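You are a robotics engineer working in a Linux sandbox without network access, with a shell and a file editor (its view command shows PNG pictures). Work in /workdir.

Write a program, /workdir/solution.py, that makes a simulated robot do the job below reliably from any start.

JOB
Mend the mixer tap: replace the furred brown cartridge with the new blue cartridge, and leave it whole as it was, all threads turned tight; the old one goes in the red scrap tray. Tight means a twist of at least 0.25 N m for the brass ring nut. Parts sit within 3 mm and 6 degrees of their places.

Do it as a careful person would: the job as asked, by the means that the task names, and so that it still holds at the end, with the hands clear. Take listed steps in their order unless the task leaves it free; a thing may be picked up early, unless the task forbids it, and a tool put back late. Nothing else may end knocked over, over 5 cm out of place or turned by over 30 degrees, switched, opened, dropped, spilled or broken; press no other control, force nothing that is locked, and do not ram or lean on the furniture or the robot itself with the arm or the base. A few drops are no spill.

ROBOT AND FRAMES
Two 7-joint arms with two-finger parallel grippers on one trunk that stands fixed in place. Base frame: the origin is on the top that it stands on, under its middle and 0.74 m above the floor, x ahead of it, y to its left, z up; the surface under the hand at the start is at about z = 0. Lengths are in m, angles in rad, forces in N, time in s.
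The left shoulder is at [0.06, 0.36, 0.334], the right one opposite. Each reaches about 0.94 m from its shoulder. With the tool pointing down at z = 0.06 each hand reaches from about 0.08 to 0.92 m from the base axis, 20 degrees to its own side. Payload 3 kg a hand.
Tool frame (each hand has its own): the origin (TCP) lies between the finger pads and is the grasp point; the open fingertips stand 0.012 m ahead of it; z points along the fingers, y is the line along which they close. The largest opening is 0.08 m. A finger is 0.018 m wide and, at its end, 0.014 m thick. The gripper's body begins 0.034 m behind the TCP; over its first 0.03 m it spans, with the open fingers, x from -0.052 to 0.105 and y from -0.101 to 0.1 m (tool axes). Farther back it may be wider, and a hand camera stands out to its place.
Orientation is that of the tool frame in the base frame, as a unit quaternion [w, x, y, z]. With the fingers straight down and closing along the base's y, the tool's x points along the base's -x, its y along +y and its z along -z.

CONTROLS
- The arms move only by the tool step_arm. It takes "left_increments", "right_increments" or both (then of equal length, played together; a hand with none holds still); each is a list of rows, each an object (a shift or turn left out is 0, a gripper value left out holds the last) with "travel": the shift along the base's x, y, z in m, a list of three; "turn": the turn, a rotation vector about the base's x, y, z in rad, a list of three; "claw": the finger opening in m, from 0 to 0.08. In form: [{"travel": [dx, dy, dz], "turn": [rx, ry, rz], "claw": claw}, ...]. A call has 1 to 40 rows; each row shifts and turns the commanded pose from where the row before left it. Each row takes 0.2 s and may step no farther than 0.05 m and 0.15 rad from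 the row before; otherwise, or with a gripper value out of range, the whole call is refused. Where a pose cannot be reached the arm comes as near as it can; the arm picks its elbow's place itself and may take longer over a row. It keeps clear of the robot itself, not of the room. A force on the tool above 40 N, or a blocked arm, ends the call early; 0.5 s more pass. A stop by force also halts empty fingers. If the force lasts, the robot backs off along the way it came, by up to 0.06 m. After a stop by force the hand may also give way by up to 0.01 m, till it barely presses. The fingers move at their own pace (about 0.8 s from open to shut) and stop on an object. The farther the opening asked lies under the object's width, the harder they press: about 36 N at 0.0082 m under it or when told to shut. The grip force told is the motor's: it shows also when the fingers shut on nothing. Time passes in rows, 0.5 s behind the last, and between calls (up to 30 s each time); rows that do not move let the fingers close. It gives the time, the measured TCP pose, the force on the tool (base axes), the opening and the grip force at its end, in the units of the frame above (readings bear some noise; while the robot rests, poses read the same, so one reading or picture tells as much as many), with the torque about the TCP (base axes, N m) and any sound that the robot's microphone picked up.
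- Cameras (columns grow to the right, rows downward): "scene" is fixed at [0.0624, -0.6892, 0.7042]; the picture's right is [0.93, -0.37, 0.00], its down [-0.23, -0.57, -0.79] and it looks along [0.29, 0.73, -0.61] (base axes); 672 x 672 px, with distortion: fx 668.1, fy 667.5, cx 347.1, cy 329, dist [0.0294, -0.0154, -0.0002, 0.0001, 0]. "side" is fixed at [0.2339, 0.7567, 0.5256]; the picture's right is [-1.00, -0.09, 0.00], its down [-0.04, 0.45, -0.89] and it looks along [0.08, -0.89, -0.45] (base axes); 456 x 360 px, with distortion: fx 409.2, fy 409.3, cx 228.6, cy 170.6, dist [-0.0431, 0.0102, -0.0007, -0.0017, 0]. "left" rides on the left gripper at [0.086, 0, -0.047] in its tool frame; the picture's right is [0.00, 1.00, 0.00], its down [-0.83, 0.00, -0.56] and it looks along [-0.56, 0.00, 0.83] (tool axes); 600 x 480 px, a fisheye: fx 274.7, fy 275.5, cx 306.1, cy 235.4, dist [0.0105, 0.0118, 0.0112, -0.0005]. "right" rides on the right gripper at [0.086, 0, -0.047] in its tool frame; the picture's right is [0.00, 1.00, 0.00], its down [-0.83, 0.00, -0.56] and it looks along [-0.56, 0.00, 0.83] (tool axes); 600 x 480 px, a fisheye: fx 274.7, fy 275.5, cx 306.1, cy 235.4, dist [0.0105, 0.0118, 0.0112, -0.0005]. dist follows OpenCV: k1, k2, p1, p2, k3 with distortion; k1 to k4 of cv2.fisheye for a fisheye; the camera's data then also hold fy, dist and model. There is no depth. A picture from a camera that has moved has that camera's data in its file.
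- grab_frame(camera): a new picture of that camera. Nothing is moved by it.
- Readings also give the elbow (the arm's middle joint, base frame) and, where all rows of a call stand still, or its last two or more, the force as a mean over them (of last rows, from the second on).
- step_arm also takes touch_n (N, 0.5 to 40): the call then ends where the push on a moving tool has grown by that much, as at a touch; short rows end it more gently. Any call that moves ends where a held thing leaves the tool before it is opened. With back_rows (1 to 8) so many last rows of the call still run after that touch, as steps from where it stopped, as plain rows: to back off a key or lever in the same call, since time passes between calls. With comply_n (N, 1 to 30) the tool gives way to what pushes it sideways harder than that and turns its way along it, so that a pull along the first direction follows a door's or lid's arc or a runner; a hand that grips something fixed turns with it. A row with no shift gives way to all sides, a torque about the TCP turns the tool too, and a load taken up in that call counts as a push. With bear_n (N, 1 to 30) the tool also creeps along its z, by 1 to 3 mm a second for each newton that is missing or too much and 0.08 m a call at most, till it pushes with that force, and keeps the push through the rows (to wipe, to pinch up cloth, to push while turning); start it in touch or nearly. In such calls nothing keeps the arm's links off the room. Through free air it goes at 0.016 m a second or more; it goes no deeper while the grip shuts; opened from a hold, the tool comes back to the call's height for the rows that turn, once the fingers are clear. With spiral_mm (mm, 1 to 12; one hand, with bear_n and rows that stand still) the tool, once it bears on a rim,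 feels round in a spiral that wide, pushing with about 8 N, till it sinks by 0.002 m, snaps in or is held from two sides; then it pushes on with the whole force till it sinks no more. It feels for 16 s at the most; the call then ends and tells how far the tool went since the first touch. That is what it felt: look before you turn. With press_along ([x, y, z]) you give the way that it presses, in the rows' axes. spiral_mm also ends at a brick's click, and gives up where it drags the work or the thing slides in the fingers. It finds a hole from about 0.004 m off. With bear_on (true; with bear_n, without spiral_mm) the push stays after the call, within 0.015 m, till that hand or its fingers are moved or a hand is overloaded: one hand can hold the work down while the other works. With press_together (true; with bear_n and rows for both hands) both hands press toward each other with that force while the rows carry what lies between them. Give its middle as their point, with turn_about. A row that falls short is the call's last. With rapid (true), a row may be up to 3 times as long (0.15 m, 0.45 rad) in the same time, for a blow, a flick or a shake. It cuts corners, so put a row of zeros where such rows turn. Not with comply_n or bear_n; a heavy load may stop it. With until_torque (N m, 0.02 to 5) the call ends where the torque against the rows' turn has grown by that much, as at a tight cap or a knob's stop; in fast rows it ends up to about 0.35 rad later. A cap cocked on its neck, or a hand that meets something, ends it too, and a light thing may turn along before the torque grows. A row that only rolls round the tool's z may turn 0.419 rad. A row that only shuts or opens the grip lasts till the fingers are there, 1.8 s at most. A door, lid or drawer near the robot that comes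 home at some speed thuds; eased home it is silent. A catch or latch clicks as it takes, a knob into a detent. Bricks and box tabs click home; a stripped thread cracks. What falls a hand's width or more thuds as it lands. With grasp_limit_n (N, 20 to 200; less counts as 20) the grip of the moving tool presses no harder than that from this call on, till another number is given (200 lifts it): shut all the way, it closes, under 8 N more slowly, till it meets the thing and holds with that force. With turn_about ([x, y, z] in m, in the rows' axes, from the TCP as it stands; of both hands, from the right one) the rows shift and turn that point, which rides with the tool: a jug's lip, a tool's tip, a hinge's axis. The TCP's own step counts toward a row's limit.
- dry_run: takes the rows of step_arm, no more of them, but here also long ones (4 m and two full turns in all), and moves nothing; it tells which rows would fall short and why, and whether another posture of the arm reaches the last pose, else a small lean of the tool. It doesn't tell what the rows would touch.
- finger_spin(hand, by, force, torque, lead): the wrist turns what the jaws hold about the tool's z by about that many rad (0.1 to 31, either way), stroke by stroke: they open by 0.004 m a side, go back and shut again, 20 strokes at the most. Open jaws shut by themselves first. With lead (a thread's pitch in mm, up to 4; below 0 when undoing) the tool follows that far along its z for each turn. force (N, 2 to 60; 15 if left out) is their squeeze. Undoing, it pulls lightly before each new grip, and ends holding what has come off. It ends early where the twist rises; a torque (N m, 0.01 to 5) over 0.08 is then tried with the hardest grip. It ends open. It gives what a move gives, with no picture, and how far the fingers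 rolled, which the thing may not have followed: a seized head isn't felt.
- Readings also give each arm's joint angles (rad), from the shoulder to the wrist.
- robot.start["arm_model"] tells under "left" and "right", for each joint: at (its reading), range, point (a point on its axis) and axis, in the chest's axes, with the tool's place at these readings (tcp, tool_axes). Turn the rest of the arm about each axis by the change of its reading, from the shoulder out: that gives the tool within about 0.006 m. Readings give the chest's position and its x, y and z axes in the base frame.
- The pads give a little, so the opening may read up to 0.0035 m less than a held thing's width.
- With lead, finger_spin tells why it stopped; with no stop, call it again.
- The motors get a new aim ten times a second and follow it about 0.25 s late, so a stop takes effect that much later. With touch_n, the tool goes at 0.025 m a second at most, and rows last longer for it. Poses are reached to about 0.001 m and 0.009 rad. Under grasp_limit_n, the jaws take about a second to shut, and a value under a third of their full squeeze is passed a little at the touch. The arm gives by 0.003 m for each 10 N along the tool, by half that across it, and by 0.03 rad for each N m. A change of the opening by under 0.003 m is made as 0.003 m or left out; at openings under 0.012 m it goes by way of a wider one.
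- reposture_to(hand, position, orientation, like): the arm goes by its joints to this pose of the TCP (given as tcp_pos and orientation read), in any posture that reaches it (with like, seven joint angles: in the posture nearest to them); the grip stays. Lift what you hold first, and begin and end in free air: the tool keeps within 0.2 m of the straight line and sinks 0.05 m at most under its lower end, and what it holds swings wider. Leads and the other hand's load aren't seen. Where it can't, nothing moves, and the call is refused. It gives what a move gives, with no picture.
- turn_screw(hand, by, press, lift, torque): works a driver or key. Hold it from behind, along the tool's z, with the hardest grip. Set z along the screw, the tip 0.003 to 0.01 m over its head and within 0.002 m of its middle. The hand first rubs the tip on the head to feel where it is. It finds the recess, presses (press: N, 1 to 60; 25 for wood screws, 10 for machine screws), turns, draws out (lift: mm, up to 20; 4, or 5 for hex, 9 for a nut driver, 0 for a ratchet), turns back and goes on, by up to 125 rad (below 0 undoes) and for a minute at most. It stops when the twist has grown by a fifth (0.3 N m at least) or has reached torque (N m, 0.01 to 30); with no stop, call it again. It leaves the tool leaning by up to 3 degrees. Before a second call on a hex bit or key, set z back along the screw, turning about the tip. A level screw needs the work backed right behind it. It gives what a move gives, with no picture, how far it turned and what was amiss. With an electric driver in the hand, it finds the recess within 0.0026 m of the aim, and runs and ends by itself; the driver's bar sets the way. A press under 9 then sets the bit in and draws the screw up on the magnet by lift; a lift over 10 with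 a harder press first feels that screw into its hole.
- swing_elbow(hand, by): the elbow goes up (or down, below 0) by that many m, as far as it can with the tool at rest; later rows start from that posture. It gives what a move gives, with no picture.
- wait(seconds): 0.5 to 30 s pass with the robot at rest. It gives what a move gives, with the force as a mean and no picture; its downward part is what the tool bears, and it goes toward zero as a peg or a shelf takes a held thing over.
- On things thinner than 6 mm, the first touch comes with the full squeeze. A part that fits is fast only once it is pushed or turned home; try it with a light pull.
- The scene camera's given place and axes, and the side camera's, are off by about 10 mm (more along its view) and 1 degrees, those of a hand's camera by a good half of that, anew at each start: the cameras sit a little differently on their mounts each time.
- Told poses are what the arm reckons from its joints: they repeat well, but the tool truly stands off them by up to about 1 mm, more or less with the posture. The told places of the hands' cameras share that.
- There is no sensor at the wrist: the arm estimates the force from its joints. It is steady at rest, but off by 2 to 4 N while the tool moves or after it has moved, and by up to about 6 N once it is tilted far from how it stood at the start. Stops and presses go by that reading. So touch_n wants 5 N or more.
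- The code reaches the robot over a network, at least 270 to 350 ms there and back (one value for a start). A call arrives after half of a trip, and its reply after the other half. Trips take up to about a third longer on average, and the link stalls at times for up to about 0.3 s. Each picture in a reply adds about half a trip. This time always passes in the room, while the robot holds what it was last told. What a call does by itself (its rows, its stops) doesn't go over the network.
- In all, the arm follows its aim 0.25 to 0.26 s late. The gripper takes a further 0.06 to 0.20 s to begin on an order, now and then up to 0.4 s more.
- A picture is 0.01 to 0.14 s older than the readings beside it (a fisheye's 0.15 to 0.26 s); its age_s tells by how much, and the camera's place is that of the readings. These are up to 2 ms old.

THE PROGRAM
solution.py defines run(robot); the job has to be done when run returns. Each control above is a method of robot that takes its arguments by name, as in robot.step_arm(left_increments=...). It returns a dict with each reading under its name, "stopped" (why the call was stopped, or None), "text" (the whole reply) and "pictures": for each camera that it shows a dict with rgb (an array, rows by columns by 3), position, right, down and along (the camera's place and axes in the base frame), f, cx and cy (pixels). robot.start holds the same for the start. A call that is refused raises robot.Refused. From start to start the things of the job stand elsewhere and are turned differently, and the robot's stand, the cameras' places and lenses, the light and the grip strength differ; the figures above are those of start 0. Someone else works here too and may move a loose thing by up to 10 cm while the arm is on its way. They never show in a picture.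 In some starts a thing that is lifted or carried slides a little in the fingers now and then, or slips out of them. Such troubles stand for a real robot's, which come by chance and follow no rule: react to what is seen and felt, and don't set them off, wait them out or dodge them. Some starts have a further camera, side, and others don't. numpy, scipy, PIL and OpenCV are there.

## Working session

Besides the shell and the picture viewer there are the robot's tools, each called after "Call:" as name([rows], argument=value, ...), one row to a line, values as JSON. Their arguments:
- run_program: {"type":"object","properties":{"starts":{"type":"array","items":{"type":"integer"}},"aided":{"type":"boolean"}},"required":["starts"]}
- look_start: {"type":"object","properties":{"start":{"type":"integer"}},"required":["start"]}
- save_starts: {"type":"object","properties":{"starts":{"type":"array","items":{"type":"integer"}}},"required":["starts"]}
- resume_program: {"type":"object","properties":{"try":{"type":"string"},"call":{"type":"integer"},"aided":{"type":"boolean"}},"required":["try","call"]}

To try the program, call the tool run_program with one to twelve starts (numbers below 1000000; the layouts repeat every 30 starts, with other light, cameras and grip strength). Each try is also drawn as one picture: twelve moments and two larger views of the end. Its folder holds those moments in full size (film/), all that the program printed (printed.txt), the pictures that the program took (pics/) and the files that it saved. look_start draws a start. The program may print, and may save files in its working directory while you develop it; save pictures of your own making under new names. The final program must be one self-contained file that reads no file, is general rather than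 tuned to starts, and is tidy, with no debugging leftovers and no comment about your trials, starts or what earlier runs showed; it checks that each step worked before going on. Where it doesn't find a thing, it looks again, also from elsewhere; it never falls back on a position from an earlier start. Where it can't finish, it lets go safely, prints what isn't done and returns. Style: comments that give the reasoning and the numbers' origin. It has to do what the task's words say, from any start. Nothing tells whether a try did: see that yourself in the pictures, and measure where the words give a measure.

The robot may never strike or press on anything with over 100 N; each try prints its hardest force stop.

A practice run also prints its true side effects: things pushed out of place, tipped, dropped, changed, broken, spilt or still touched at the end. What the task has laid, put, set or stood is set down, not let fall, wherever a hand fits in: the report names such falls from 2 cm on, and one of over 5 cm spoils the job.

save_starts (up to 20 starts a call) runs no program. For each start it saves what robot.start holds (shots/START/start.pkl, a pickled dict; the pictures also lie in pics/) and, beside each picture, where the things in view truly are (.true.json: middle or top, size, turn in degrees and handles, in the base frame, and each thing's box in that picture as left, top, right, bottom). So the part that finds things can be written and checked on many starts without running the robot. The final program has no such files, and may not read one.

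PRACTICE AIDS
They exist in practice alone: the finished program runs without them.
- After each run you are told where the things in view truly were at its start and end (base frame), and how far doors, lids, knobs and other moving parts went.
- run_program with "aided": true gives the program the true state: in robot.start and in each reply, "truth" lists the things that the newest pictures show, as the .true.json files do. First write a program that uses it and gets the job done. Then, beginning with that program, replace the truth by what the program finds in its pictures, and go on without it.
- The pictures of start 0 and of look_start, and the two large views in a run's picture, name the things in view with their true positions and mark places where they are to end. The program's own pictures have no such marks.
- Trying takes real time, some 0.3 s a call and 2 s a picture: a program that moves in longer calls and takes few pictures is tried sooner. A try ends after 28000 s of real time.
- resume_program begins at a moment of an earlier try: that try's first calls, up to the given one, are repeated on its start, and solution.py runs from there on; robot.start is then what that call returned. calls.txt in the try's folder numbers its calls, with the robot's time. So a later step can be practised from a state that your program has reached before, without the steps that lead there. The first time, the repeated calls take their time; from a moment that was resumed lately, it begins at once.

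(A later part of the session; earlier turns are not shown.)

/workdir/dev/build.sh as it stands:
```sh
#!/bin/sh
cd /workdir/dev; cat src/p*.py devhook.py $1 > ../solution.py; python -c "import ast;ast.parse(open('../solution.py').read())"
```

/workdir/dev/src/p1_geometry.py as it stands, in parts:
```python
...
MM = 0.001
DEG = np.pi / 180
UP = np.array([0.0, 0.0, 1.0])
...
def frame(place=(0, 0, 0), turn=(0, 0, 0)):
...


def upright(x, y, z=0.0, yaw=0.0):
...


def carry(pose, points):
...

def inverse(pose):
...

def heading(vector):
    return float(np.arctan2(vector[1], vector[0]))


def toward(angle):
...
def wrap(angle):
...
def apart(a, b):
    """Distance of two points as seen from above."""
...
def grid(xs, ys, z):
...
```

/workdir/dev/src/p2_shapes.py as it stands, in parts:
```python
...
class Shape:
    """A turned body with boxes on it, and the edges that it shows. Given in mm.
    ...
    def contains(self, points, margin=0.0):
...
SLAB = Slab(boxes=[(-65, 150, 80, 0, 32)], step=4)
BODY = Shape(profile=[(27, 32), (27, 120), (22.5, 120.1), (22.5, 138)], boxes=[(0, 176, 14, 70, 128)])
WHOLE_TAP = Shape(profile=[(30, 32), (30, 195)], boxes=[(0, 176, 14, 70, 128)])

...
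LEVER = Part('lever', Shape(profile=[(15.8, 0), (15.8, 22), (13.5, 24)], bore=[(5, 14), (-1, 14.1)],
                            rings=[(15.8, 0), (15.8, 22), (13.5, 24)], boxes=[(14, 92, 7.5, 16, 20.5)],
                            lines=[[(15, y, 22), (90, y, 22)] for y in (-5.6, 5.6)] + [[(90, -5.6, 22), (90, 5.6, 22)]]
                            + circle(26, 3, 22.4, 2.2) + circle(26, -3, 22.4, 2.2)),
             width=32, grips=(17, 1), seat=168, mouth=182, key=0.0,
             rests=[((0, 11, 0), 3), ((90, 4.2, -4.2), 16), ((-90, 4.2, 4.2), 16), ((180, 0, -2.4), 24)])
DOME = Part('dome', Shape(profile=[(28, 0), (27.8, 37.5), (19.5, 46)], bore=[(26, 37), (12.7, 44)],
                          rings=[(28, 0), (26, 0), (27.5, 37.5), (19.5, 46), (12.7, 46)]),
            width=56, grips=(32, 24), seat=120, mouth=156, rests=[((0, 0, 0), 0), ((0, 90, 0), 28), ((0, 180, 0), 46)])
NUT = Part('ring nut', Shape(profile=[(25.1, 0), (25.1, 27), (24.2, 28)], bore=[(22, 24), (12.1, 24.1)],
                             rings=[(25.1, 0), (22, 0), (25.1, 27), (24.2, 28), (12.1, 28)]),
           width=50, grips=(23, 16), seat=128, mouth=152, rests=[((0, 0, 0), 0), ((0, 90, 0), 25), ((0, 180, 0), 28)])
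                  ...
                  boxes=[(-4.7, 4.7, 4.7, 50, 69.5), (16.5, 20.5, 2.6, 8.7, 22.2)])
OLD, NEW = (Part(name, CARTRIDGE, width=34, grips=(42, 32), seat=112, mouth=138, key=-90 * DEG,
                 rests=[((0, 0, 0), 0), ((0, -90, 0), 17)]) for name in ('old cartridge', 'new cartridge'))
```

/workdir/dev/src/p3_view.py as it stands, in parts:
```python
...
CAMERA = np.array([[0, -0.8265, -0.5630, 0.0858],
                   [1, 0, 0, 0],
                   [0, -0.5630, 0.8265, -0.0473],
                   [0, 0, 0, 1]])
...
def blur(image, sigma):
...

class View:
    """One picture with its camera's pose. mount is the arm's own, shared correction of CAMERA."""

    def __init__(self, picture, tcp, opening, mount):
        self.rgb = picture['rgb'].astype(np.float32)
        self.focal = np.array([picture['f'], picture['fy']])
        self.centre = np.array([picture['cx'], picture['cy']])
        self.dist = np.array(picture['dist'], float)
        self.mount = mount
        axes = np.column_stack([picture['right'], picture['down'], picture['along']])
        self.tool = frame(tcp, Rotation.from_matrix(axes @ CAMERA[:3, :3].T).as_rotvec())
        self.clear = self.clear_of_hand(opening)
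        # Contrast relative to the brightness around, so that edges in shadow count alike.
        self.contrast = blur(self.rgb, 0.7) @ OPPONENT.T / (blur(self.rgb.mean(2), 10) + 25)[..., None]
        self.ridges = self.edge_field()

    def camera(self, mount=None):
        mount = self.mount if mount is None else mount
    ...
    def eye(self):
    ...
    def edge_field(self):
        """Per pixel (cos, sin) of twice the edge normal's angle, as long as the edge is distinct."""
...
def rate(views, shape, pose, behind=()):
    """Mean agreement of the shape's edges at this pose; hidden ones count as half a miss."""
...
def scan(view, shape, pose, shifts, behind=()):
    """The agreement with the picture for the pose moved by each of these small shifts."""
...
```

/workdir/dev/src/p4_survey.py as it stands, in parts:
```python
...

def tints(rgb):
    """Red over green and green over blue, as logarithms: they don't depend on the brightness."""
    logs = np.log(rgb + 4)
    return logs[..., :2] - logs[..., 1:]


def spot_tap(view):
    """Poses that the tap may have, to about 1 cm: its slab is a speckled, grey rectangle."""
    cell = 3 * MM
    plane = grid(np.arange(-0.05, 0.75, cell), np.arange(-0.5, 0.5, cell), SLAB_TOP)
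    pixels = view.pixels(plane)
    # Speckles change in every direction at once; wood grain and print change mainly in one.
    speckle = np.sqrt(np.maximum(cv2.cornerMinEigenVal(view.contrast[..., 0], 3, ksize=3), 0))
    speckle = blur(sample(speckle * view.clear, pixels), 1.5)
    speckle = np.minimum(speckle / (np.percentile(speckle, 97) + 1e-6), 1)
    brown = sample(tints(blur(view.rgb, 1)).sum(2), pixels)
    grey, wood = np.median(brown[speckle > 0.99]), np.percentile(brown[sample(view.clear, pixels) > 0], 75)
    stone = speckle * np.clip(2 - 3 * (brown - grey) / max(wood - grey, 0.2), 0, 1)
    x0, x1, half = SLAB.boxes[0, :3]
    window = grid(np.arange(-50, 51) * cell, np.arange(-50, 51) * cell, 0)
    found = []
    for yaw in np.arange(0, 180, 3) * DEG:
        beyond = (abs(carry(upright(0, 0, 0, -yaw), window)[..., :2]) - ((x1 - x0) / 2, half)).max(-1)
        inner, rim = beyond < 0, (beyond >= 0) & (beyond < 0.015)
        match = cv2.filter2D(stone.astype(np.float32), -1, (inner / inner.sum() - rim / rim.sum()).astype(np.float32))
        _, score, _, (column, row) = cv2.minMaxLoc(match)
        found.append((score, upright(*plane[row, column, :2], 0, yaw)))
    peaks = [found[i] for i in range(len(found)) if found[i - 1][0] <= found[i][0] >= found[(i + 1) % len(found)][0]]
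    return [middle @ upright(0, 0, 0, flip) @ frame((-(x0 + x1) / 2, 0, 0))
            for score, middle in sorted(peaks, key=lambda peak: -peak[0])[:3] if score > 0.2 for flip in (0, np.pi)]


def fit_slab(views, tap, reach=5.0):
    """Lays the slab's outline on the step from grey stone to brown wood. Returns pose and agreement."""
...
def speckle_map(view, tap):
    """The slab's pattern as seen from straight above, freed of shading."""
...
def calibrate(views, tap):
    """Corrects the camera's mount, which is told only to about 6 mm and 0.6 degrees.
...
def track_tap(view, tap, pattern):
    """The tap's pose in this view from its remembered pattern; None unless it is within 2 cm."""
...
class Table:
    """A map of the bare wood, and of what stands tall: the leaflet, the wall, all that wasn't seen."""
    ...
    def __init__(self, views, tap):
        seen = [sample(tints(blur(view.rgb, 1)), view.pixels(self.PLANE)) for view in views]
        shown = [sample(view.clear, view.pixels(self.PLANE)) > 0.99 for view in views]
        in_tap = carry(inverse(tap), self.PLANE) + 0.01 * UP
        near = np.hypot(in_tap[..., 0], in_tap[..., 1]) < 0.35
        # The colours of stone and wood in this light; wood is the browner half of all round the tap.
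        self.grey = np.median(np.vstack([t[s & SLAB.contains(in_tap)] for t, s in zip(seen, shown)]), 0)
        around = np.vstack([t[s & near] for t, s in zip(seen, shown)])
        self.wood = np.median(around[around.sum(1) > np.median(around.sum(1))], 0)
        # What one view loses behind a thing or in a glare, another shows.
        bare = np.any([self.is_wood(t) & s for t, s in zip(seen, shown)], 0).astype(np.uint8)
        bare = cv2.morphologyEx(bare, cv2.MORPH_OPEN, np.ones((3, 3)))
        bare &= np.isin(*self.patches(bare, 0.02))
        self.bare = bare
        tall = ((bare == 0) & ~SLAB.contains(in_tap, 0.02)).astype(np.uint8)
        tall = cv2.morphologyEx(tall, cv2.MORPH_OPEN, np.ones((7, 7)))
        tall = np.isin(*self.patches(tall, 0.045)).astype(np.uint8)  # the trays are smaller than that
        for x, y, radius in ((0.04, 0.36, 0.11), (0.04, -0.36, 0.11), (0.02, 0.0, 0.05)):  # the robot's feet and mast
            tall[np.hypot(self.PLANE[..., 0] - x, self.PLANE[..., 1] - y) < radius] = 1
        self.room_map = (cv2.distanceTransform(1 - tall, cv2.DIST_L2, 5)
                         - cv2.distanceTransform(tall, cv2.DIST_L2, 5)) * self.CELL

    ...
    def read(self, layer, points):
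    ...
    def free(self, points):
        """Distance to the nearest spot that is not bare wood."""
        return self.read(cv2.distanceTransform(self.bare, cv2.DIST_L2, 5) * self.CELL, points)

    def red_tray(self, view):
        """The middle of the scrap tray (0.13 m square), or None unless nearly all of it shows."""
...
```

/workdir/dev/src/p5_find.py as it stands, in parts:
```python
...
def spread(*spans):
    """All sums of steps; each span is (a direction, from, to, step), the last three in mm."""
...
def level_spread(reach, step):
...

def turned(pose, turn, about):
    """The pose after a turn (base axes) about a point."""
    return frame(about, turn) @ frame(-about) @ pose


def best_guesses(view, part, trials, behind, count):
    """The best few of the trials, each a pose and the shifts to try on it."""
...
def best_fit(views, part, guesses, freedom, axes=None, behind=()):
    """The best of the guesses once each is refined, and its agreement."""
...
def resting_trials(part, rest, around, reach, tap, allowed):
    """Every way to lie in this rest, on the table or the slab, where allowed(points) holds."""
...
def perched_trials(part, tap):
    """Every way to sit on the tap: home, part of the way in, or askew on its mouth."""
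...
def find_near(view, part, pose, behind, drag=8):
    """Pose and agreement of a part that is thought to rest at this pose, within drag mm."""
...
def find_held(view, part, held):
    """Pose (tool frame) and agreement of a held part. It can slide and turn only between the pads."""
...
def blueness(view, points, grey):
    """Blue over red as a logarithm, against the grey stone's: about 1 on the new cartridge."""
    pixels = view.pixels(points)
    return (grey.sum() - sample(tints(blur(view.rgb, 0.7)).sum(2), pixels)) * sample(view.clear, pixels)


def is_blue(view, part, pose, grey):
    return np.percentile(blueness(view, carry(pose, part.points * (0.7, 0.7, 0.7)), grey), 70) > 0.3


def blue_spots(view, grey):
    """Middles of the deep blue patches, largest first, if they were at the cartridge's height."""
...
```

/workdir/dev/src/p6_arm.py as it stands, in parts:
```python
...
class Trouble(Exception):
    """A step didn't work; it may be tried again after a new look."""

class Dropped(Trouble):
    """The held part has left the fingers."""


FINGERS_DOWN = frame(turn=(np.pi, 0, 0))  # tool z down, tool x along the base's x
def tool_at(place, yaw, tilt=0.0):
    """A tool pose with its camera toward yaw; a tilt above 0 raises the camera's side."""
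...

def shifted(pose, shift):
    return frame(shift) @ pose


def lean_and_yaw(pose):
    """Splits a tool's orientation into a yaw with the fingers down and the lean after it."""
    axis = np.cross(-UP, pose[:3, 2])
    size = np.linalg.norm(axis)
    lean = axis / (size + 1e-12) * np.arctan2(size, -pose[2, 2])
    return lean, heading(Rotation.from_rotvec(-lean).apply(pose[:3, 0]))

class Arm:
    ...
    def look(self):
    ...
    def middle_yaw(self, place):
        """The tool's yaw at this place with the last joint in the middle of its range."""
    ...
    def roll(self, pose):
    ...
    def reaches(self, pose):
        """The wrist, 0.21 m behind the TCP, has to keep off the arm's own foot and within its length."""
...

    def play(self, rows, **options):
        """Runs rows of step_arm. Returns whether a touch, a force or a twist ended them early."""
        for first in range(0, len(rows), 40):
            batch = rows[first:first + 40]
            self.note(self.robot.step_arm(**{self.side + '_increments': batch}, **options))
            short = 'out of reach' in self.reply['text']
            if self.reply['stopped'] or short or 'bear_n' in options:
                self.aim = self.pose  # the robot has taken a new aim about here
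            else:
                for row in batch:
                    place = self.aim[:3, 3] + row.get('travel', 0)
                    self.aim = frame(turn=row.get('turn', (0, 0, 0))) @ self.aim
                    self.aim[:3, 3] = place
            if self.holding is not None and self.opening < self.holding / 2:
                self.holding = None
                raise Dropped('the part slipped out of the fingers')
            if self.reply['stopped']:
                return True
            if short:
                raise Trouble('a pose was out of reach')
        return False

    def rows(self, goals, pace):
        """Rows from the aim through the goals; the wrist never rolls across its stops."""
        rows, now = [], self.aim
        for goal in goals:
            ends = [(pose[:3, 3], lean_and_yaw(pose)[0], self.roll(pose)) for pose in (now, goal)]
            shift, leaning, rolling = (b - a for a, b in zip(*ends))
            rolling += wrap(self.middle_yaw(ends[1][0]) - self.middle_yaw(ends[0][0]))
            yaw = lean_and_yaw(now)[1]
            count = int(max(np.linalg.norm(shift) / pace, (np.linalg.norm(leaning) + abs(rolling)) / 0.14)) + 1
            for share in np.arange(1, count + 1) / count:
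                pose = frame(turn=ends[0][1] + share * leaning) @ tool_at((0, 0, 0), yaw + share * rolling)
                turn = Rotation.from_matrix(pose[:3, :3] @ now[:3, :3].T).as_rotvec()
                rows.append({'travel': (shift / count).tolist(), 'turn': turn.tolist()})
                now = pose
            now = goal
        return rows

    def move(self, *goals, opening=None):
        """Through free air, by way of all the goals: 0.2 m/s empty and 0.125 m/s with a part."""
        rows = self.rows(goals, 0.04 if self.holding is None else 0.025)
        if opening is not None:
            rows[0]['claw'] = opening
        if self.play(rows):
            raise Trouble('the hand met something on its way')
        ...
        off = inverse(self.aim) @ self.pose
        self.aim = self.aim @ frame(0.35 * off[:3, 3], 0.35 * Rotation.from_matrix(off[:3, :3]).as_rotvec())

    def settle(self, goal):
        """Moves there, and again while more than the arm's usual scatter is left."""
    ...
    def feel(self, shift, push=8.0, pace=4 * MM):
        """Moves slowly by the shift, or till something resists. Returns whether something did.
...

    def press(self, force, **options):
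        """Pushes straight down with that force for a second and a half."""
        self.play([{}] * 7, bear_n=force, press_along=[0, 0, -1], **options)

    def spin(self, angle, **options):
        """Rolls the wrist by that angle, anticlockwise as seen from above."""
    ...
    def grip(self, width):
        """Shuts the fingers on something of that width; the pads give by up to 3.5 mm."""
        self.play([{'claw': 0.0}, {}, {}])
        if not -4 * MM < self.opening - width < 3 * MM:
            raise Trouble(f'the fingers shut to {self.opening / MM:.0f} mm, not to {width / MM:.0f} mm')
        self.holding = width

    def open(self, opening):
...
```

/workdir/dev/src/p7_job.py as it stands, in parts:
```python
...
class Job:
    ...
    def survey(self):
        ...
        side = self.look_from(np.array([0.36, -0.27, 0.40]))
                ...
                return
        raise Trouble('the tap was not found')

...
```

View /tmp/a.png

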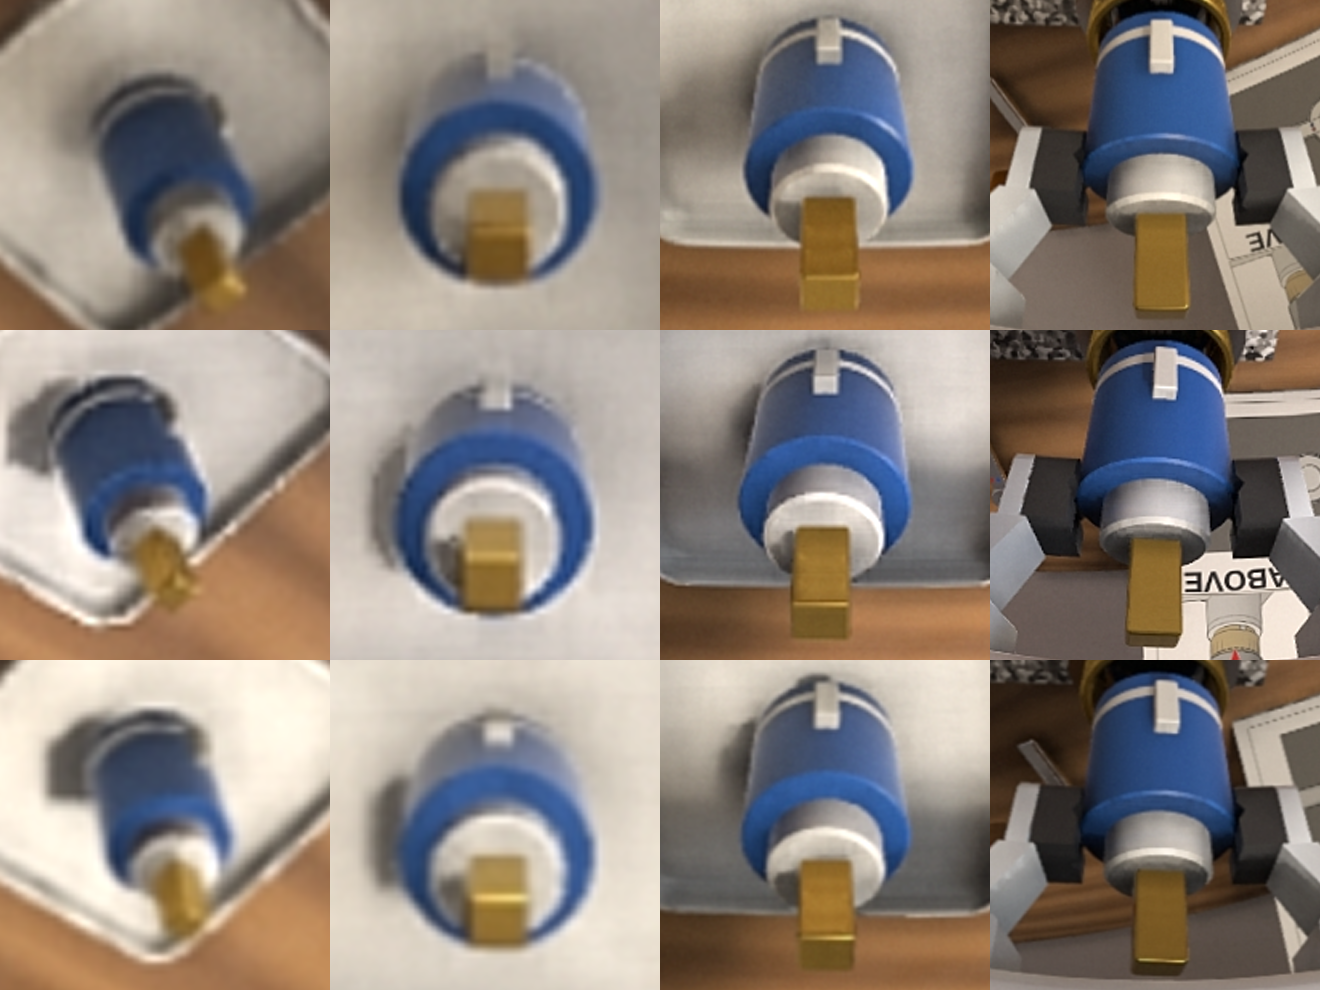

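```bash
cd /workdir/dev; cat > d4.py <<'EOF'
def run(robot):
    job = Job(robot); arm = job.arm
    job.helper.move(tool_at((0.24, 0.88, 0.42), job.helper.middle_yaw(np.array([0.24, 0.88, 0.42]))))
    arm.move(tool_at((0.3, 0.0, 0.25), np.pi))
    def dry(*goals):
        return robot.dry_run(right_increments=arm.rows(goals, 0.05))
    r = dry(tool_at((0.3, 0.1, 0.25), np.pi)); print({k: v for k, v in r.items()})
    r = dry(tool_at((0.246, 0.275, 0.25), np.pi)); print({k: v for k, v in r.items()})
    r = dry(tool_at((0.16, -0.3, 0.25), np.pi)); print({k: v for k, v in r.items()})
    ok = dry(tool_at((0.3, 0.1, 0.25), np.pi))['text'][-20:]
    for x, y in ((0.246, 0.275), (0.246, 0.325), (0.2, 0.25), (0.2, 0.325), (0.3, 0.36), (0.15, 0.0), (0.11, 0.0), (0.15, 0.15)):
        out = ''
        for z0 in (0.25, 0.1):
            for yaw in (150, 180, 210, 240, 270, 300, 330, 360, 390):
                try:
                    t = dry(tool_at((0.3, y, z0), yaw * DEG), tool_at((x, y, z0), yaw * DEG), tool_at((x, y, 0.046), yaw * DEG))['text']
                    out += 'o' if 'other arm' in t else 'r' if 'short' in t or 'out of reach' in t else '.'
                except robot.Refused as e: out += 'X'
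            out += ' '
        print(x, y, out)
EOF
./build.sh d4.py
```

```text
(no output)
```

Call:
run_program(starts=[5])

```text
start 5: the program ran to its end; ended at 66 s after 150 calls; force stops 0; side effects: none; picture: runs/020_start5/film.png
truly, at the start (base frame, m): spare mixer tap middle [0.279, 0.046, 0.069], turned -107.0 degrees; blue cartridge middle [0.246, 0.275, 0.039], turned -90.0 degrees; chrome dome middle [0.295, 0.098, 0.143], turned -107.0 degrees; chrome lever middle [0.284, 0.062, 0.18], turned -107.0 degrees; tap scrap top [0.317, -0.225, 0.004], turned -116.0 degrees; mixer tap leaflet middle [0.517, 0.247, 0.133], turned -93.0 degrees; red scrap tray middle [0.317, -0.225, 0.013], turned -116.0 degrees
truly, at the end (base frame, m): spare mixer tap middle [0.279, 0.046, 0.069], turned -107.0 degrees; blue cartridge middle [0.246, 0.275, 0.039], turned -90.0 degrees; chrome dome middle [0.295, 0.098, 0.143], turned -107.0 degrees; chrome lever middle [0.284, 0.062, 0.18], turned -107.0 degrees; tap scrap top [0.317, -0.225, 0.004], turned -116.0 degrees; red scrap tray middle [0.317, -0.225, 0.013], turned -116.0 degrees; mixer tap leaflet middle [0.517, 0.247, 0.133], turned -93.0 degrees; white spares tray middle [0.248, 0.275, 0.007], turned -90.0 degrees; folded teal t-shirt middle [0.083, 0.821, 0.03], turned -89.0 degrees; folded teal t-shirt middle [0.089, 0.826, 0.01], turned -91.0 degrees; wooden linen tray middle [0.408, 0.865, 0.015], turned -90.0 degrees
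{'stopped': None, 'text': 'every row is in reach', 'every row is in reach': '', 'pictures': {}}
{'stopped': None, 'text': 'right hand would fall short: row 6 (row 6: the arm would meet the other arm; short by 0.039 m and 0.0 rad; no clear posture reaches the last pose from here; it does with the tool turned by [0.0, 0.524, 0.0] rad about the base axes)', 'right hand would fall short': 'row 6 (row 6: the arm would meet the other arm; short by 0.039 m and 0.0 rad; no clear posture reaches the last pose from here; it does with the tool turned by [0.0, 0.524, 0.0] rad about the base axes)', 'pictures': {}}
{'stopped': None, 'text': 'right hand would fall short: row 5, 6, 7 (row 5: joint 4 at its end (1 is at the shoulder); short by 0.021 m and 0.0 rad; no clear posture reaches the last pose from here)', 'right hand would fall short': 'row 5, 6, 7 (row 5: joint 4 at its end (1 is at the shoulder); short by 0.021 m and 0.0 rad; no clear posture reaches the last pose from here)', 'pictures': {}}
0.246 0.275 oo.oo.... r..r..... 
0.246 0.325 ooooooooo oooooooo. 
0.2 0.25 ooooooooo r.rro...r 
0.2 0.325 ooooooooo ooooooooo 
0.3 0.36 ......... ......... 
0.15 0.0 ......... ......... 
0.11 0.0 .r..r.... .r..r.... 
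0.15 0.15 .oo....oo .........
```

```bash
cd /workdir/dev; python - <<'EOF'
import re
def sub(f, a, b, n=1):
    s = open(f).read(); assert s.count(a) >= 1, (f, a); open(f, 'w').write(s.replace(a, b) if n == 0 else s.replace(a, b, n))
# p1
sub('src/p1_geometry.py', '''def heading(vector):''', '''def shifted(pose, shift):
    return frame(shift) @ pose


def turned(pose, turn, about):
    """The pose after a turn (base axes) about a point."""
    return frame(about, turn) @ frame(-about) @ pose


def heading(vector):''')
sub('src/p6_arm.py', '''def shifted(pose, shift):
    return frame(shift) @ pose


''', '')
sub('src/p5_find.py', '''def turned(pose, turn, about):
    """The pose after a turn (base axes) about a point."""
    return frame(about, turn) @ frame(-about) @ pose


''', '')
# tints into the view
t = '''def tints(rgb):
    """Red over green and green over blue, as logarithms: they don't depend on the brightness."""
    logs = np.log(rgb + 4)
    return logs[..., :2] - logs[..., 1:]


'''
sub('src/p4_survey.py', t, '')
sub('src/p3_view.py', 'class View:', t + 'class View:')
sub('src/p3_view.py', "        self.ridges = self.edge_field()\n", "        self.ridges = self.edge_field()\n        self.tints = tints(blur(self.rgb, 1))\n")
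sub('src/p4_survey.py', 'tints(blur(view.rgb, 1))', 'view.tints', 0)
sub('src/p5_find.py', 'tints(blur(view.rgb, 0.7))', 'view.tints')
sub('src/p5_find.py', '''def is_blue(view, part, pose, grey):
    return np.percentile(blueness(view, carry(pose, part.points * (0.7, 0.7, 0.7)), grey), 70) > 0.3
''', '''def right_colour(views, part, pose, grey):
    """The two cartridges differ only in colour: the blue one reads 0.3 and more, the brown -0.2."""
    blue = max(np.percentile(blueness(view, carry(pose, 0.7 * part.points), grey), 70) for view in views)
    return (blue > 0.2) == (part is NEW) or part not in (OLD, NEW)


def find_lug(view, pose, grey):
    """How plainly the white lug shows on the blue wall, and how far round from the pose's x it is."""
    def blue(yaw, radius):
        return blueness(view, carry(pose, (radius * toward(yaw) + np.arange(14, 21)[:, None] * UP) * MM), grey).mean()

    facing = heading(carry(inverse(pose), view.eye()))
    return max((min(blue(yaw - 0.4, 17.3), blue(yaw + 0.4, 17.3)) - blue(yaw, 20.5), yaw)
               for yaw in facing + np.arange(-48, 49, 2) * DEG)
''')
# table
sub('src/p4_survey.py', "        self.bare = bare\n", "        self.free_map = cv2.distanceTransform(bare, cv2.DIST_L2, 5) * self.CELL\n")
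sub('src/p4_survey.py', '''        return self.read(cv2.distanceTransform(self.bare, cv2.DIST_L2, 5) * self.CELL, points)
''', '''        return self.read(self.free_map, points)

    def mark_taken(self, spot):
        self.free_map = np.minimum(self.free_map, np.hypot(*(self.PLANE - spot)[..., :2].T).T).astype(np.float32)
''')
# shapes
sub('src/p2_shapes.py', "WHOLE_TAP = Shape(profile=[(30, 32), (30, 195)], boxes=[(0, 176, 14, 70, 128)])", "WHOLE_TAP = Shape(profile=[(30, 32), (30, 195)], boxes=[(0, 176, 14, 32, 128), (0, 92, 8, 128, 192)])")
sub('src/p2_shapes.py', "grips=(42, 32)", "grips=(42, 35)")
# arm
sub('src/p6_arm.py', '''    def play(self, rows, **options):''', '''    def can_go(self, *goals):
        """Whether the robot itself finds this way in reach and clear of its other arm."""
        reply = self.robot.dry_run(**{self.side + '_increments': self.rows(goals, 0.1, 0.35)})
        return 'fall short' not in reply['text']

    def play(self, rows, **options):''')
sub('src/p6_arm.py', "def rows(self, goals, pace):", "def rows(self, goals, pace, turn_pace=0.14):")
sub('src/p6_arm.py', "abs(rolling)) / 0.14)) + 1", "abs(rolling)) / turn_pace)) + 1")
sub('src/p6_arm.py', '''        self.aim = self.aim @ frame(0.35 * off[:3, 3], 0.35 * Rotation.from_matrix(off[:3, :3]).as_rotvec())
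''', '''        share = 0.35 if np.linalg.norm(off[:3, 3]) < 1.5 * MM else 1.0
        self.aim = self.aim @ frame(share * off[:3, 3], share * Rotation.from_matrix(off[:3, :3]).as_rotvec())
''')
sub('src/p6_arm.py', '''    def press(self, force, **options):
        """Pushes straight down with that force for a second and a half."""
        self.play([{}] * 7, bear_n=force, press_along=[0, 0, -1], **options)
''', '''    def press(self, force, rows=({},) * 7, **options):
        """Pushes straight down with that force through the rows, then takes the push off again."""
        self.play(list(rows), bear_n=force, press_along=[0, 0, -1], **options)
        self.play([{'travel': [0, 0, 0.3 * MM * force]}])  # the arm gives by 3 mm for each 10 N
        self.aim = self.pose
''')
sub('src/p6_arm.py', "< 3 * MM:\n            raise Trouble(f'the fingers shut", "< 4 * MM:\n            raise Trouble(f'the fingers shut")
EOF
cat > src/p7_scout.py <<'EOF'
# --------------------------------------------------------------------------------------------
# Getting about, and keeping track of where things are
# --------------------------------------------------------------------------------------------

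CRUISE = 0.25    # at this TCP height a held cartridge's foot passes 15 mm over the fitted lever
STANDOFF = 0.05  # from where the last look before a grip is taken
SEEN = 0.28      # a part's edges agree by 0.35 to 0.55 where it is


def finger_points(opening):
    """Points (tool frame) on the fingers, which thicken toward their roots."""
    return np.vstack([grid(np.array([-0.009, 0.009]), side * (opening / 2 + np.array([0, thick])), z).reshape(-1, 3)
                      for side in (-1, 1) for thick, z in ((0.014, 0.012), (0.018, -0.005), (0.03, -0.02))])


# Points (tool frame) on the palm, the camera and the wrist.
HAND = np.vstack([grid(np.linspace(-0.052, 0.04, 7), np.linspace(-0.1, 0.1, 14), z).reshape(-1, 3) for z in (-0.034, -0.09)]
                 + [grid(np.linspace(0.055, 0.105, 4), np.linspace(-0.025, 0.025, 4), z).reshape(-1, 3) for z in (-0.034, -0.07)]
                 + [radius * toward(angle) + z * UP for angle in np.arange(0, 360, 20) * DEG
                    for radius, z in ((0.055, -0.14), (0.09, -0.21), (0.07, -0.27))])


class Scout:
    """The right arm does all the work: it reaches the tap and both trays. The left keeps away."""

    def __init__(self, robot):
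        self.arm, self.idle_arm = Arm(robot, 'right'), Arm(robot, 'left')
        self.tap = self.pattern = self.table = self.tray = None
        self.lying = {}   # the last known pose of each loose part
        self.held = None  # the held part's pose in the tool frame

    def route(self, goal):
        """Up to the cruising height, across, and down to the goal."""
        return [shifted(pose, UP * max(CRUISE - pose[2, 3], 0)) for pose in (self.arm.aim, goal)] + [goal]

    def travel(self, goal, opening=None):
        up, *onward = self.route(goal)
        self.arm.move(up)
        self.arm.move(*onward, opening=opening)

    def first_possible(self, tools):
        """The first of these tool poses that the arm can get to, or None."""
        refused = []
        for tool in filter(self.arm.reaches, tools):
            if not any(np.allclose(tool, other, atol=0.2) and apart(tool[:3, 3], other[:3, 3]) < 0.025 for other in refused):
                if self.arm.can_go(*self.route(tool @ frame(-STANDOFF * UP)), tool):
                    return tool
                refused.append(tool)
        return None

    def crowding(self, tool, opening, but=None):
        """How badly the hand would stand in the way of things there; 0 if it is clear of all."""
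        hand = carry(tool, HAND)
        points = np.vstack([hand, carry(tool, finger_points(opening))])
        things = [(part.shape, pose) for part, pose in self.lying.items() if part is not but]
        things += [(SLAB, self.tap), (BODY if but in self.lying and self.on_tap(self.lying[but]) else WHOLE_TAP, self.tap)]
        count = 0
        for shape, pose in things:
            inside = carry(inverse(pose), points)
            count += shape.contains(inside, 8 * MM).any() and 1 + 2 * shape.contains(inside, 1 * MM).any()
        # The leaflet leans back by 20 degrees, which leaves room above its foot.
        room = self.table.room(points) + 0.25 * points[:, 2]
        floor = np.where(self.table.free(hand) > 0.01, 0.004, 0.028)  # the trays' rims are 25 mm high
        return count + 100 * max(0.015 - room.min(), 0) + 300 * max((floor - hand[:, 2]).max(), 0)

    def is_clear(self, tool):
        return self.table is None or self.crowding(tool, 0.08) == 0

    def look_from(self, place, yaw=np.pi):
        """A picture from that place with the camera toward yaw, or from as near as the arm gets."""
        changes = sorted(((shift, turn) for shift in level_spread(240, 20) for turn in np.arange(-90, 91, 30) * DEG),
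                         key=lambda change: np.linalg.norm(change[0]) + 0.06 * abs(change[1]))
        tool = self.first_possible(filter(self.is_clear, (tool_at(place + shift, yaw + turn) for shift, turn in changes)))
        if tool is None:
            raise Trouble('there is no place to look from')
        self.travel(tool, 0.08 if self.held is None else None)
        return self.arm.look()

    def look_over(self, spot):
        return self.look_from(np.array([spot[0], spot[1], CRUISE]))

    def look_round(self, spot):
        """Up to four close pictures of the spot, from all sides and about 35 degrees off the vertical."""
        views = []
        for way in self.arm.middle_yaw(spot) + np.array([-135, -45, 45, 135]) * DEG:
            tools = (tool_at(spot + 0.125 * toward(way) - CAMERA[0, 3] * toward(way + turn) + height * UP, way + turn)
                     for height in (0.10, 0.14, 0.18, 0.23) for turn in np.array([0, -20, 20, -40, 40]) * DEG)
            tool = self.first_possible(filter(self.is_clear, tools))
            if tool is not None:
                self.travel(tool, 0.08)
                views.append(self.arm.look())
        return views or [self.look_over(spot)]

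    # ---- the first look round ----

    def survey(self):
        """Finds the tap, the red tray and the new cartridge before anything is taken apart."""
        aside = np.array([0.24, 0.88, 0.42])
        self.idle_arm.move(tool_at(aside, self.idle_arm.middle_yaw(aside)))
        views = [self.look_from(np.array([0.36, -0.27, 0.40]))]
        for x, y in ((0.30, 0.05), (0.24, -0.05), (0.38, 0.12), (0.30, 0.0)):
            views.append(self.look_from(np.array([x, y, 0.40])))
            if self.measure_tap(spot_tap(views[-1]), views):
                break
        else:
            raise Trouble('the tap was not found')
        self.tray = self.table.red_tray(views[0])
        spots = [spot for view in views[1:] for spot in blue_spots(view, self.table.grey) if self.table.room(spot) > 0]
        self.search(NEW, spots[0] if spots else self.tap[:3, 3] * (1, 1, 0))

    def measure_tap(self, guesses, views):
        """Six more views from round the slab fix the camera's mount, the tap's pose and its pattern."""
        if not guesses:
            return False
        middle = carry(guesses[0], np.array([0.04, 0, 0]))
        places = [middle + 0.055 * toward(k * 144 * DEG) + UP * (0.25, 0.31)[k % 2] for k in range(6)]
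        close = [self.look_from(place, self.arm.middle_yaw(place) + (46 * k - 115) * DEG) for k, place in enumerate(places)]
        if calibrate(close, guesses[0]) > 0.6 * MM:
            self.arm.mount[:] = 0
            return False
        fits = [fit_slab(close, fit_slab(close, guess, 8)[0], 3) for guess in guesses]
        tap, slab = max(fits, key=lambda fit: fit[1] + rate(close, DOME.shape, fit[0] @ frame(DOME.seat * UP)))
        log('tap', tap[:2, 3], heading(tap[:3, 0]) / DEG, slab, self.arm.mount * 1000)
        if slab < 0.22:
            return False
        views += close
        self.tap, self.pattern = tap, np.median([speckle_map(view, tap) for view in close], 0)
        self.table = Table(views, tap)
        return True

    # ---- the tap and the tray ----

    def seat(self, part):
        return self.tap @ upright(0, 0, part.seat, part.key or 0.0)

    def on_tap(self, pose):
        return apart(pose[:3, 3], self.tap[:3, 3]) < 0.03 and pose[2, 3] > 0.1

    def see_tap(self, view):
        """Updates the tap's pose from this view, or else from farther up. Returns whether all is as it was."""
        tap = tracked = track_tap(view, self.tap, self.pattern)
        for x, y in ((0, 0), (-0.06, 0.06), (0.06, -0.06)):
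            if tap is None:
                view = self.look_from(self.tap[:3, 3] + (x, y, 0.38))
                poses = (track_tap(view, guess, self.pattern) for guess in [self.tap] + spot_tap(view))
                tap = next((pose for pose in poses if pose is not None), None)
        if tap is None:
            raise Trouble('the tap is out of sight')
        change, self.tap = inverse(self.tap) @ tap, tap
        return tracked is not None and np.linalg.norm(change[:3, 3]) < 3 * MM and abs(heading(change[:3, 0])) < 0.05

    def see_tray(self):
        """Finds the red tray anew, looking first where it was. Returns the picture."""
        spots = [] if self.tray is None else [self.tray, self.tray + (0.05, 0.05, 0)]
        for x, y, _ in spots + self.sweep(self.tap[:3, 3]):
            view = self.look_from(np.array([x, y, 0.32]))
            tray = self.table.red_tray(view)
            if tray is not None:
                self.tray = tray
                return view
        raise Trouble('the red tray was not found')

    # ---- loose parts ----

    def screens(self):
        return [(BODY, self.tap), (SLAB, self.tap)]

    def sweep(self, near):
        """Spots that cover the table top, the nearest first."""
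        spots = grid(np.arange(0.17, 0.7, 0.18), np.arange(-0.63, 0.5, 0.18), 0).reshape(-1, 3)
        return sorted(spots[self.table.room(spots) > -0.04], key=lambda spot: apart(spot, near))

    def see_part(self, part, view, drag=8):
        """Updates a loose part's pose from this view. Returns whether it still is about where it was."""
        pose, agreement = find_near(view, part, self.lying[part], self.screens(), drag)
        log('see', part.name, round(agreement, 2), pose=pose, part=part)
        if agreement > SEEN:
            self.lying[part] = pose
        return agreement > SEEN

    def see_held(self, part, view):
        held, agreement = find_held(view, part, self.held)
        log('held', part.name, round(agreement, 2), pose=view.tool @ held, part=part)
        if agreement > SEEN / 2:  # the fingers hide some of it, and there is no doubt that it is there
            self.held = held

    def candidates(self, part, views, around, reach):
        """For each way that the part can rest, its best pose within reach and the agreement; best first."""
        others = [carry(pose, other.middle) for other, pose in self.lying.items() if other is not part]

        def allowed(points):
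            gaps = [np.hypot(*(points - other)[:, :2].T) for other in others + [self.tap[:3, 3]]]
            return (self.table.room(points) > 0) & (np.min(gaps, 0) > 0.03)

        fits = []
        for rest in part.rests:
            trials = list(resting_trials(part, rest, around, reach, self.tap, allowed))
            guesses = [guess for view in views for guess in best_guesses(view, part, trials, self.screens(), 8 // len(views))
                       if right_colour(views, part, guess, self.table.grey)]
            fits.append(best_fit(views, part, guesses, (3 * MM, 3 * MM, 2 * MM, 0.03, 0.03, 0.05), behind=self.screens()))
        log('candidates', part.name, [(round(fit[1], 2), fit[0] is not None and carry(fit[0], part.middle).round(3)) for fit in fits])
        return sorted(fits, key=lambda fit: -fit[1])

    def examine(self, part, spot):
        """Looks at the spot from all sides. If the part is there, notes its pose and returns True."""
        views = self.look_round(spot)
        if spot[2] > 0.1:
            trials = list(perched_trials(part, self.tap))
            guesses = [guess for view in views for guess in best_guesses(view, part, trials, self.screens(), 2)]
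            pose, agreement = best_fit(views, part, guesses, (3 * MM,) * 3 + (0.08,) * 3, behind=self.screens())
        else:
            pose, agreement = self.candidates(part, views, spot, 0)[0]
        log('examine', part.name, len(views), round(agreement, 2), pose=pose, part=part)
        if agreement < SEEN:
            return False
        if part is NEW and pose[2, 2] > 0.7:  # its edges tell the turn only to a quarter
            contrast, yaw = max(find_lug(view, pose, self.table.grey) for view in views)
            if contrast < 0.3:  # the lug is out of sight, as it is in the tap's slot
                yaw = heading((inverse(pose) @ self.seat(NEW))[:3, 0])
            pose = best_fit(views, part, [pose @ upright(0, 0, 0, yaw)], (2 * MM,) * 3 + (0.02, 0.02, 0.1), behind=self.screens())[0]
            log('lug', round(contrast, 2), pose=pose, part=part)
        self.lying[part] = pose
        return True

    def search(self, part, near):
        """Finds a part whose place is in doubt: on the tap, round where it last was, then anywhere."""
        self.lying.pop(part, None)
        if near[2] > 0.1 and apart(near, self.tap[:3, 3]) < 0.06:
            self.see_tap(self.look_over(self.tap[:3, 3]))
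            if self.examine(part, carry(self.seat(part), part.middle)):
                return
        for spot in [near] + self.sweep(near):
            tried = []
            for pose, agreement in self.candidates(part, [self.look_over(spot)], spot, 0.12):
                if agreement > 0.8 * SEEN and all(apart(carry(pose, part.middle), other) > 0.02 for other in tried):
                    tried.append(carry(pose, part.middle))
                    if self.examine(part, tried[-1]):
                        return
        raise Lost(f'the {part.name} was not found')


EOF
git mv src/p7_job.py src/p8_job.py 2>/dev/null || mv src/p7_job.py /workdir/dev/old_p7_job.py
cat > src/p8_job.py <<'EOF'
# --------------------------------------------------------------------------------------------
# The job
# --------------------------------------------------------------------------------------------

PITCH = 1.5 * MM    # of the nut's thread, which is 3.3 turns long
STROKE = 216 * DEG  # of the wrist, about the middle of its range
TILTS = np.arange(-35, 61, 5) * DEG  # beyond these the camera or the palm would meet the table


def usual_tilt(part):
    """The red tray stands so near the shoulder that only a tilted hand gets into it."""
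    return 22 * DEG if part is OLD else 0.0


def skew(part, held):
    """By how much the axis of a part held like this differs from that in its usual grip."""
    return float(np.arccos(np.clip(held[:3, 2] @ tool_at((0, 0, 0), 0, usual_tilt(part))[2, :3], -1, 1)))


class Job(Scout):

    # ---- taking and leaving ----

    def lower_round(self, part, tool, pose):
        """Brings the open fingers from the standoff round the part at that pose and shuts them."""
        self.arm.settle(tool @ frame(-0.035 * UP))
        if self.arm.feel(0.035 * tool[:3, 2], push=10):
            raise Trouble(f'the fingers met something at the {part.name}')
        self.arm.grip(part.width)
        self.held = inverse(tool) @ pose

    def release(self, part, opening=None):
        self.lying[part], self.held = self.arm.pose @ self.held, None
        self.arm.open(opening or part.opening)

    def grasps(self, part, pose):
        """Tool poses whose fingers close across the part's axis and keep off the rest of it."""
        standing = pose[2, 2] > 0.7
        if abs(pose[2, 2]) < 0.7:
            yaws = heading(pose[:3, 2]) + np.array([0, np.pi])
        elif part is LEVER:  # upside down, it has to be turned about the length of its arm
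            yaws = heading(pose[:3, 0]) + np.array([0, np.pi]) + (0 if standing else np.pi / 2)
        else:
            yaws = heading(pose[:3, 0]) + np.arange(0, 360, 10) * DEG
        points, place = carry(pose, part.points), carry(pose, (part.grip if standing else part.low_grip) * UP)
        for tool in (tool_at(place, yaw, tilt) for yaw in yaws for tilt in TILTS):
            for back in np.arange(0, 9) * MM:  # a shallower grip, till palm and fingertips are clear
                shallow = tool @ frame(-back * UP)
                x, y, z = carry(inverse(shallow), points).T
                fouled = part is LEVER and ((abs(y) > 0.02) & (abs(x) < 0.0105) & (z < 0.0135)).any()
                floor = points[:, 2].min() + 2 * MM
                if not fouled and z.min() > -0.031 and carry(shallow, finger_points(0))[:, 2].min() > floor:
                    yield shallow
                    break

    def best_grasp(self, part):
        """The grip that is nearest to the usual one and leaves the hand room."""
        pose = self.lying[part]

        def cost(tool):
            total = 3 * skew(part, inverse(tool) @ pose) + 5 * self.crowding(tool, part.opening, but=part)
            if part in (NEW, LEVER) and pose[2, 2] > 0.7:  # the camera should see the lug or arm
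                on_tap = self.seat(part) @ inverse(pose) @ tool
                return total + 0.5 * abs(lean_and_yaw(inverse(pose) @ tool)[1]) + 10 * (not self.arm.reaches(on_tap))
            return total + 0.2 * abs(wrap(lean_and_yaw(tool)[1] - np.pi))

        tool = self.first_possible(sorted(filter(self.arm.reaches, self.grasps(part, pose)), key=cost))
        if tool is None:
            raise Trouble(f'the {part.name} is out of reach')
        log('grasp', round(cost(tool), 2), 'skew', round(skew(part, inverse(tool) @ pose) / DEG))
        return tool

    def pick_up(self, part):
        """Grips a loose part. A last look from close by shows whether it has been moved meanwhile."""
        tool = inverse(self.lying[part]) @ self.best_grasp(part)
        self.travel(self.lying[part] @ tool @ frame(-STANDOFF * UP), part.opening)
        before = self.lying[part]
        if not self.see_part(part, self.arm.look()):
            raise Trouble(f'the {part.name} is no longer where it was')
        pose = self.lying[part]
        tool = before @ tool
        middle = carry(before, part.middle)
        yaw = heading((pose[:3, :3] @ before[:3, :3].T)[:, 0])
        self.lower_round(part, shifted(turned(tool, yaw * UP, middle), carry(pose, part.middle) - middle), pose)
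        del self.lying[part]
        if self.on_tap(pose):
            self.draw_up(part)

    def fetch(self, part, in_doubt):
        """Ends with a loose part in its usual grip. A fallen one is stood up a quarter turn at a time."""
        for _ in range(5):
            middle = carry(self.lying[part], part.middle)
            if in_doubt or not self.see_part(part, self.look_over(middle)):
                self.search(part, middle)
            pose = self.lying[part]
            if part is NUT and self.on_tap(pose) and pose[2, 3] < NUT.seat + 0.008:
                del self.lying[NUT]
                return self.unscrew(at_least=0)
            self.pick_up(part)
            if skew(part, self.held) < 35 * DEG and pose[2, 2] > 0.7:
                return
            self.park(part)
            in_doubt = True
        raise Trouble(f'the {part.name} does not stand up')

    def parking(self, part):
        """The spot on the bare top that leaves the most room for the hand, in easy reach."""
        spots = Table.PLANE[::2, ::2].reshape(-1, 3)

        def distance(point):
            return np.hypot(*(spots - point)[:, :2].T)

        gaps = [1.6 * self.table.free(spots)]
        gaps += [distance(carry(self.tap, np.array([x, 0, 0]))) - 0.05 for x in (0, 0.09, 0.17)]
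        gaps += [distance(carry(pose, np.array([x, 0, 0]))) for other, pose in self.lying.items()
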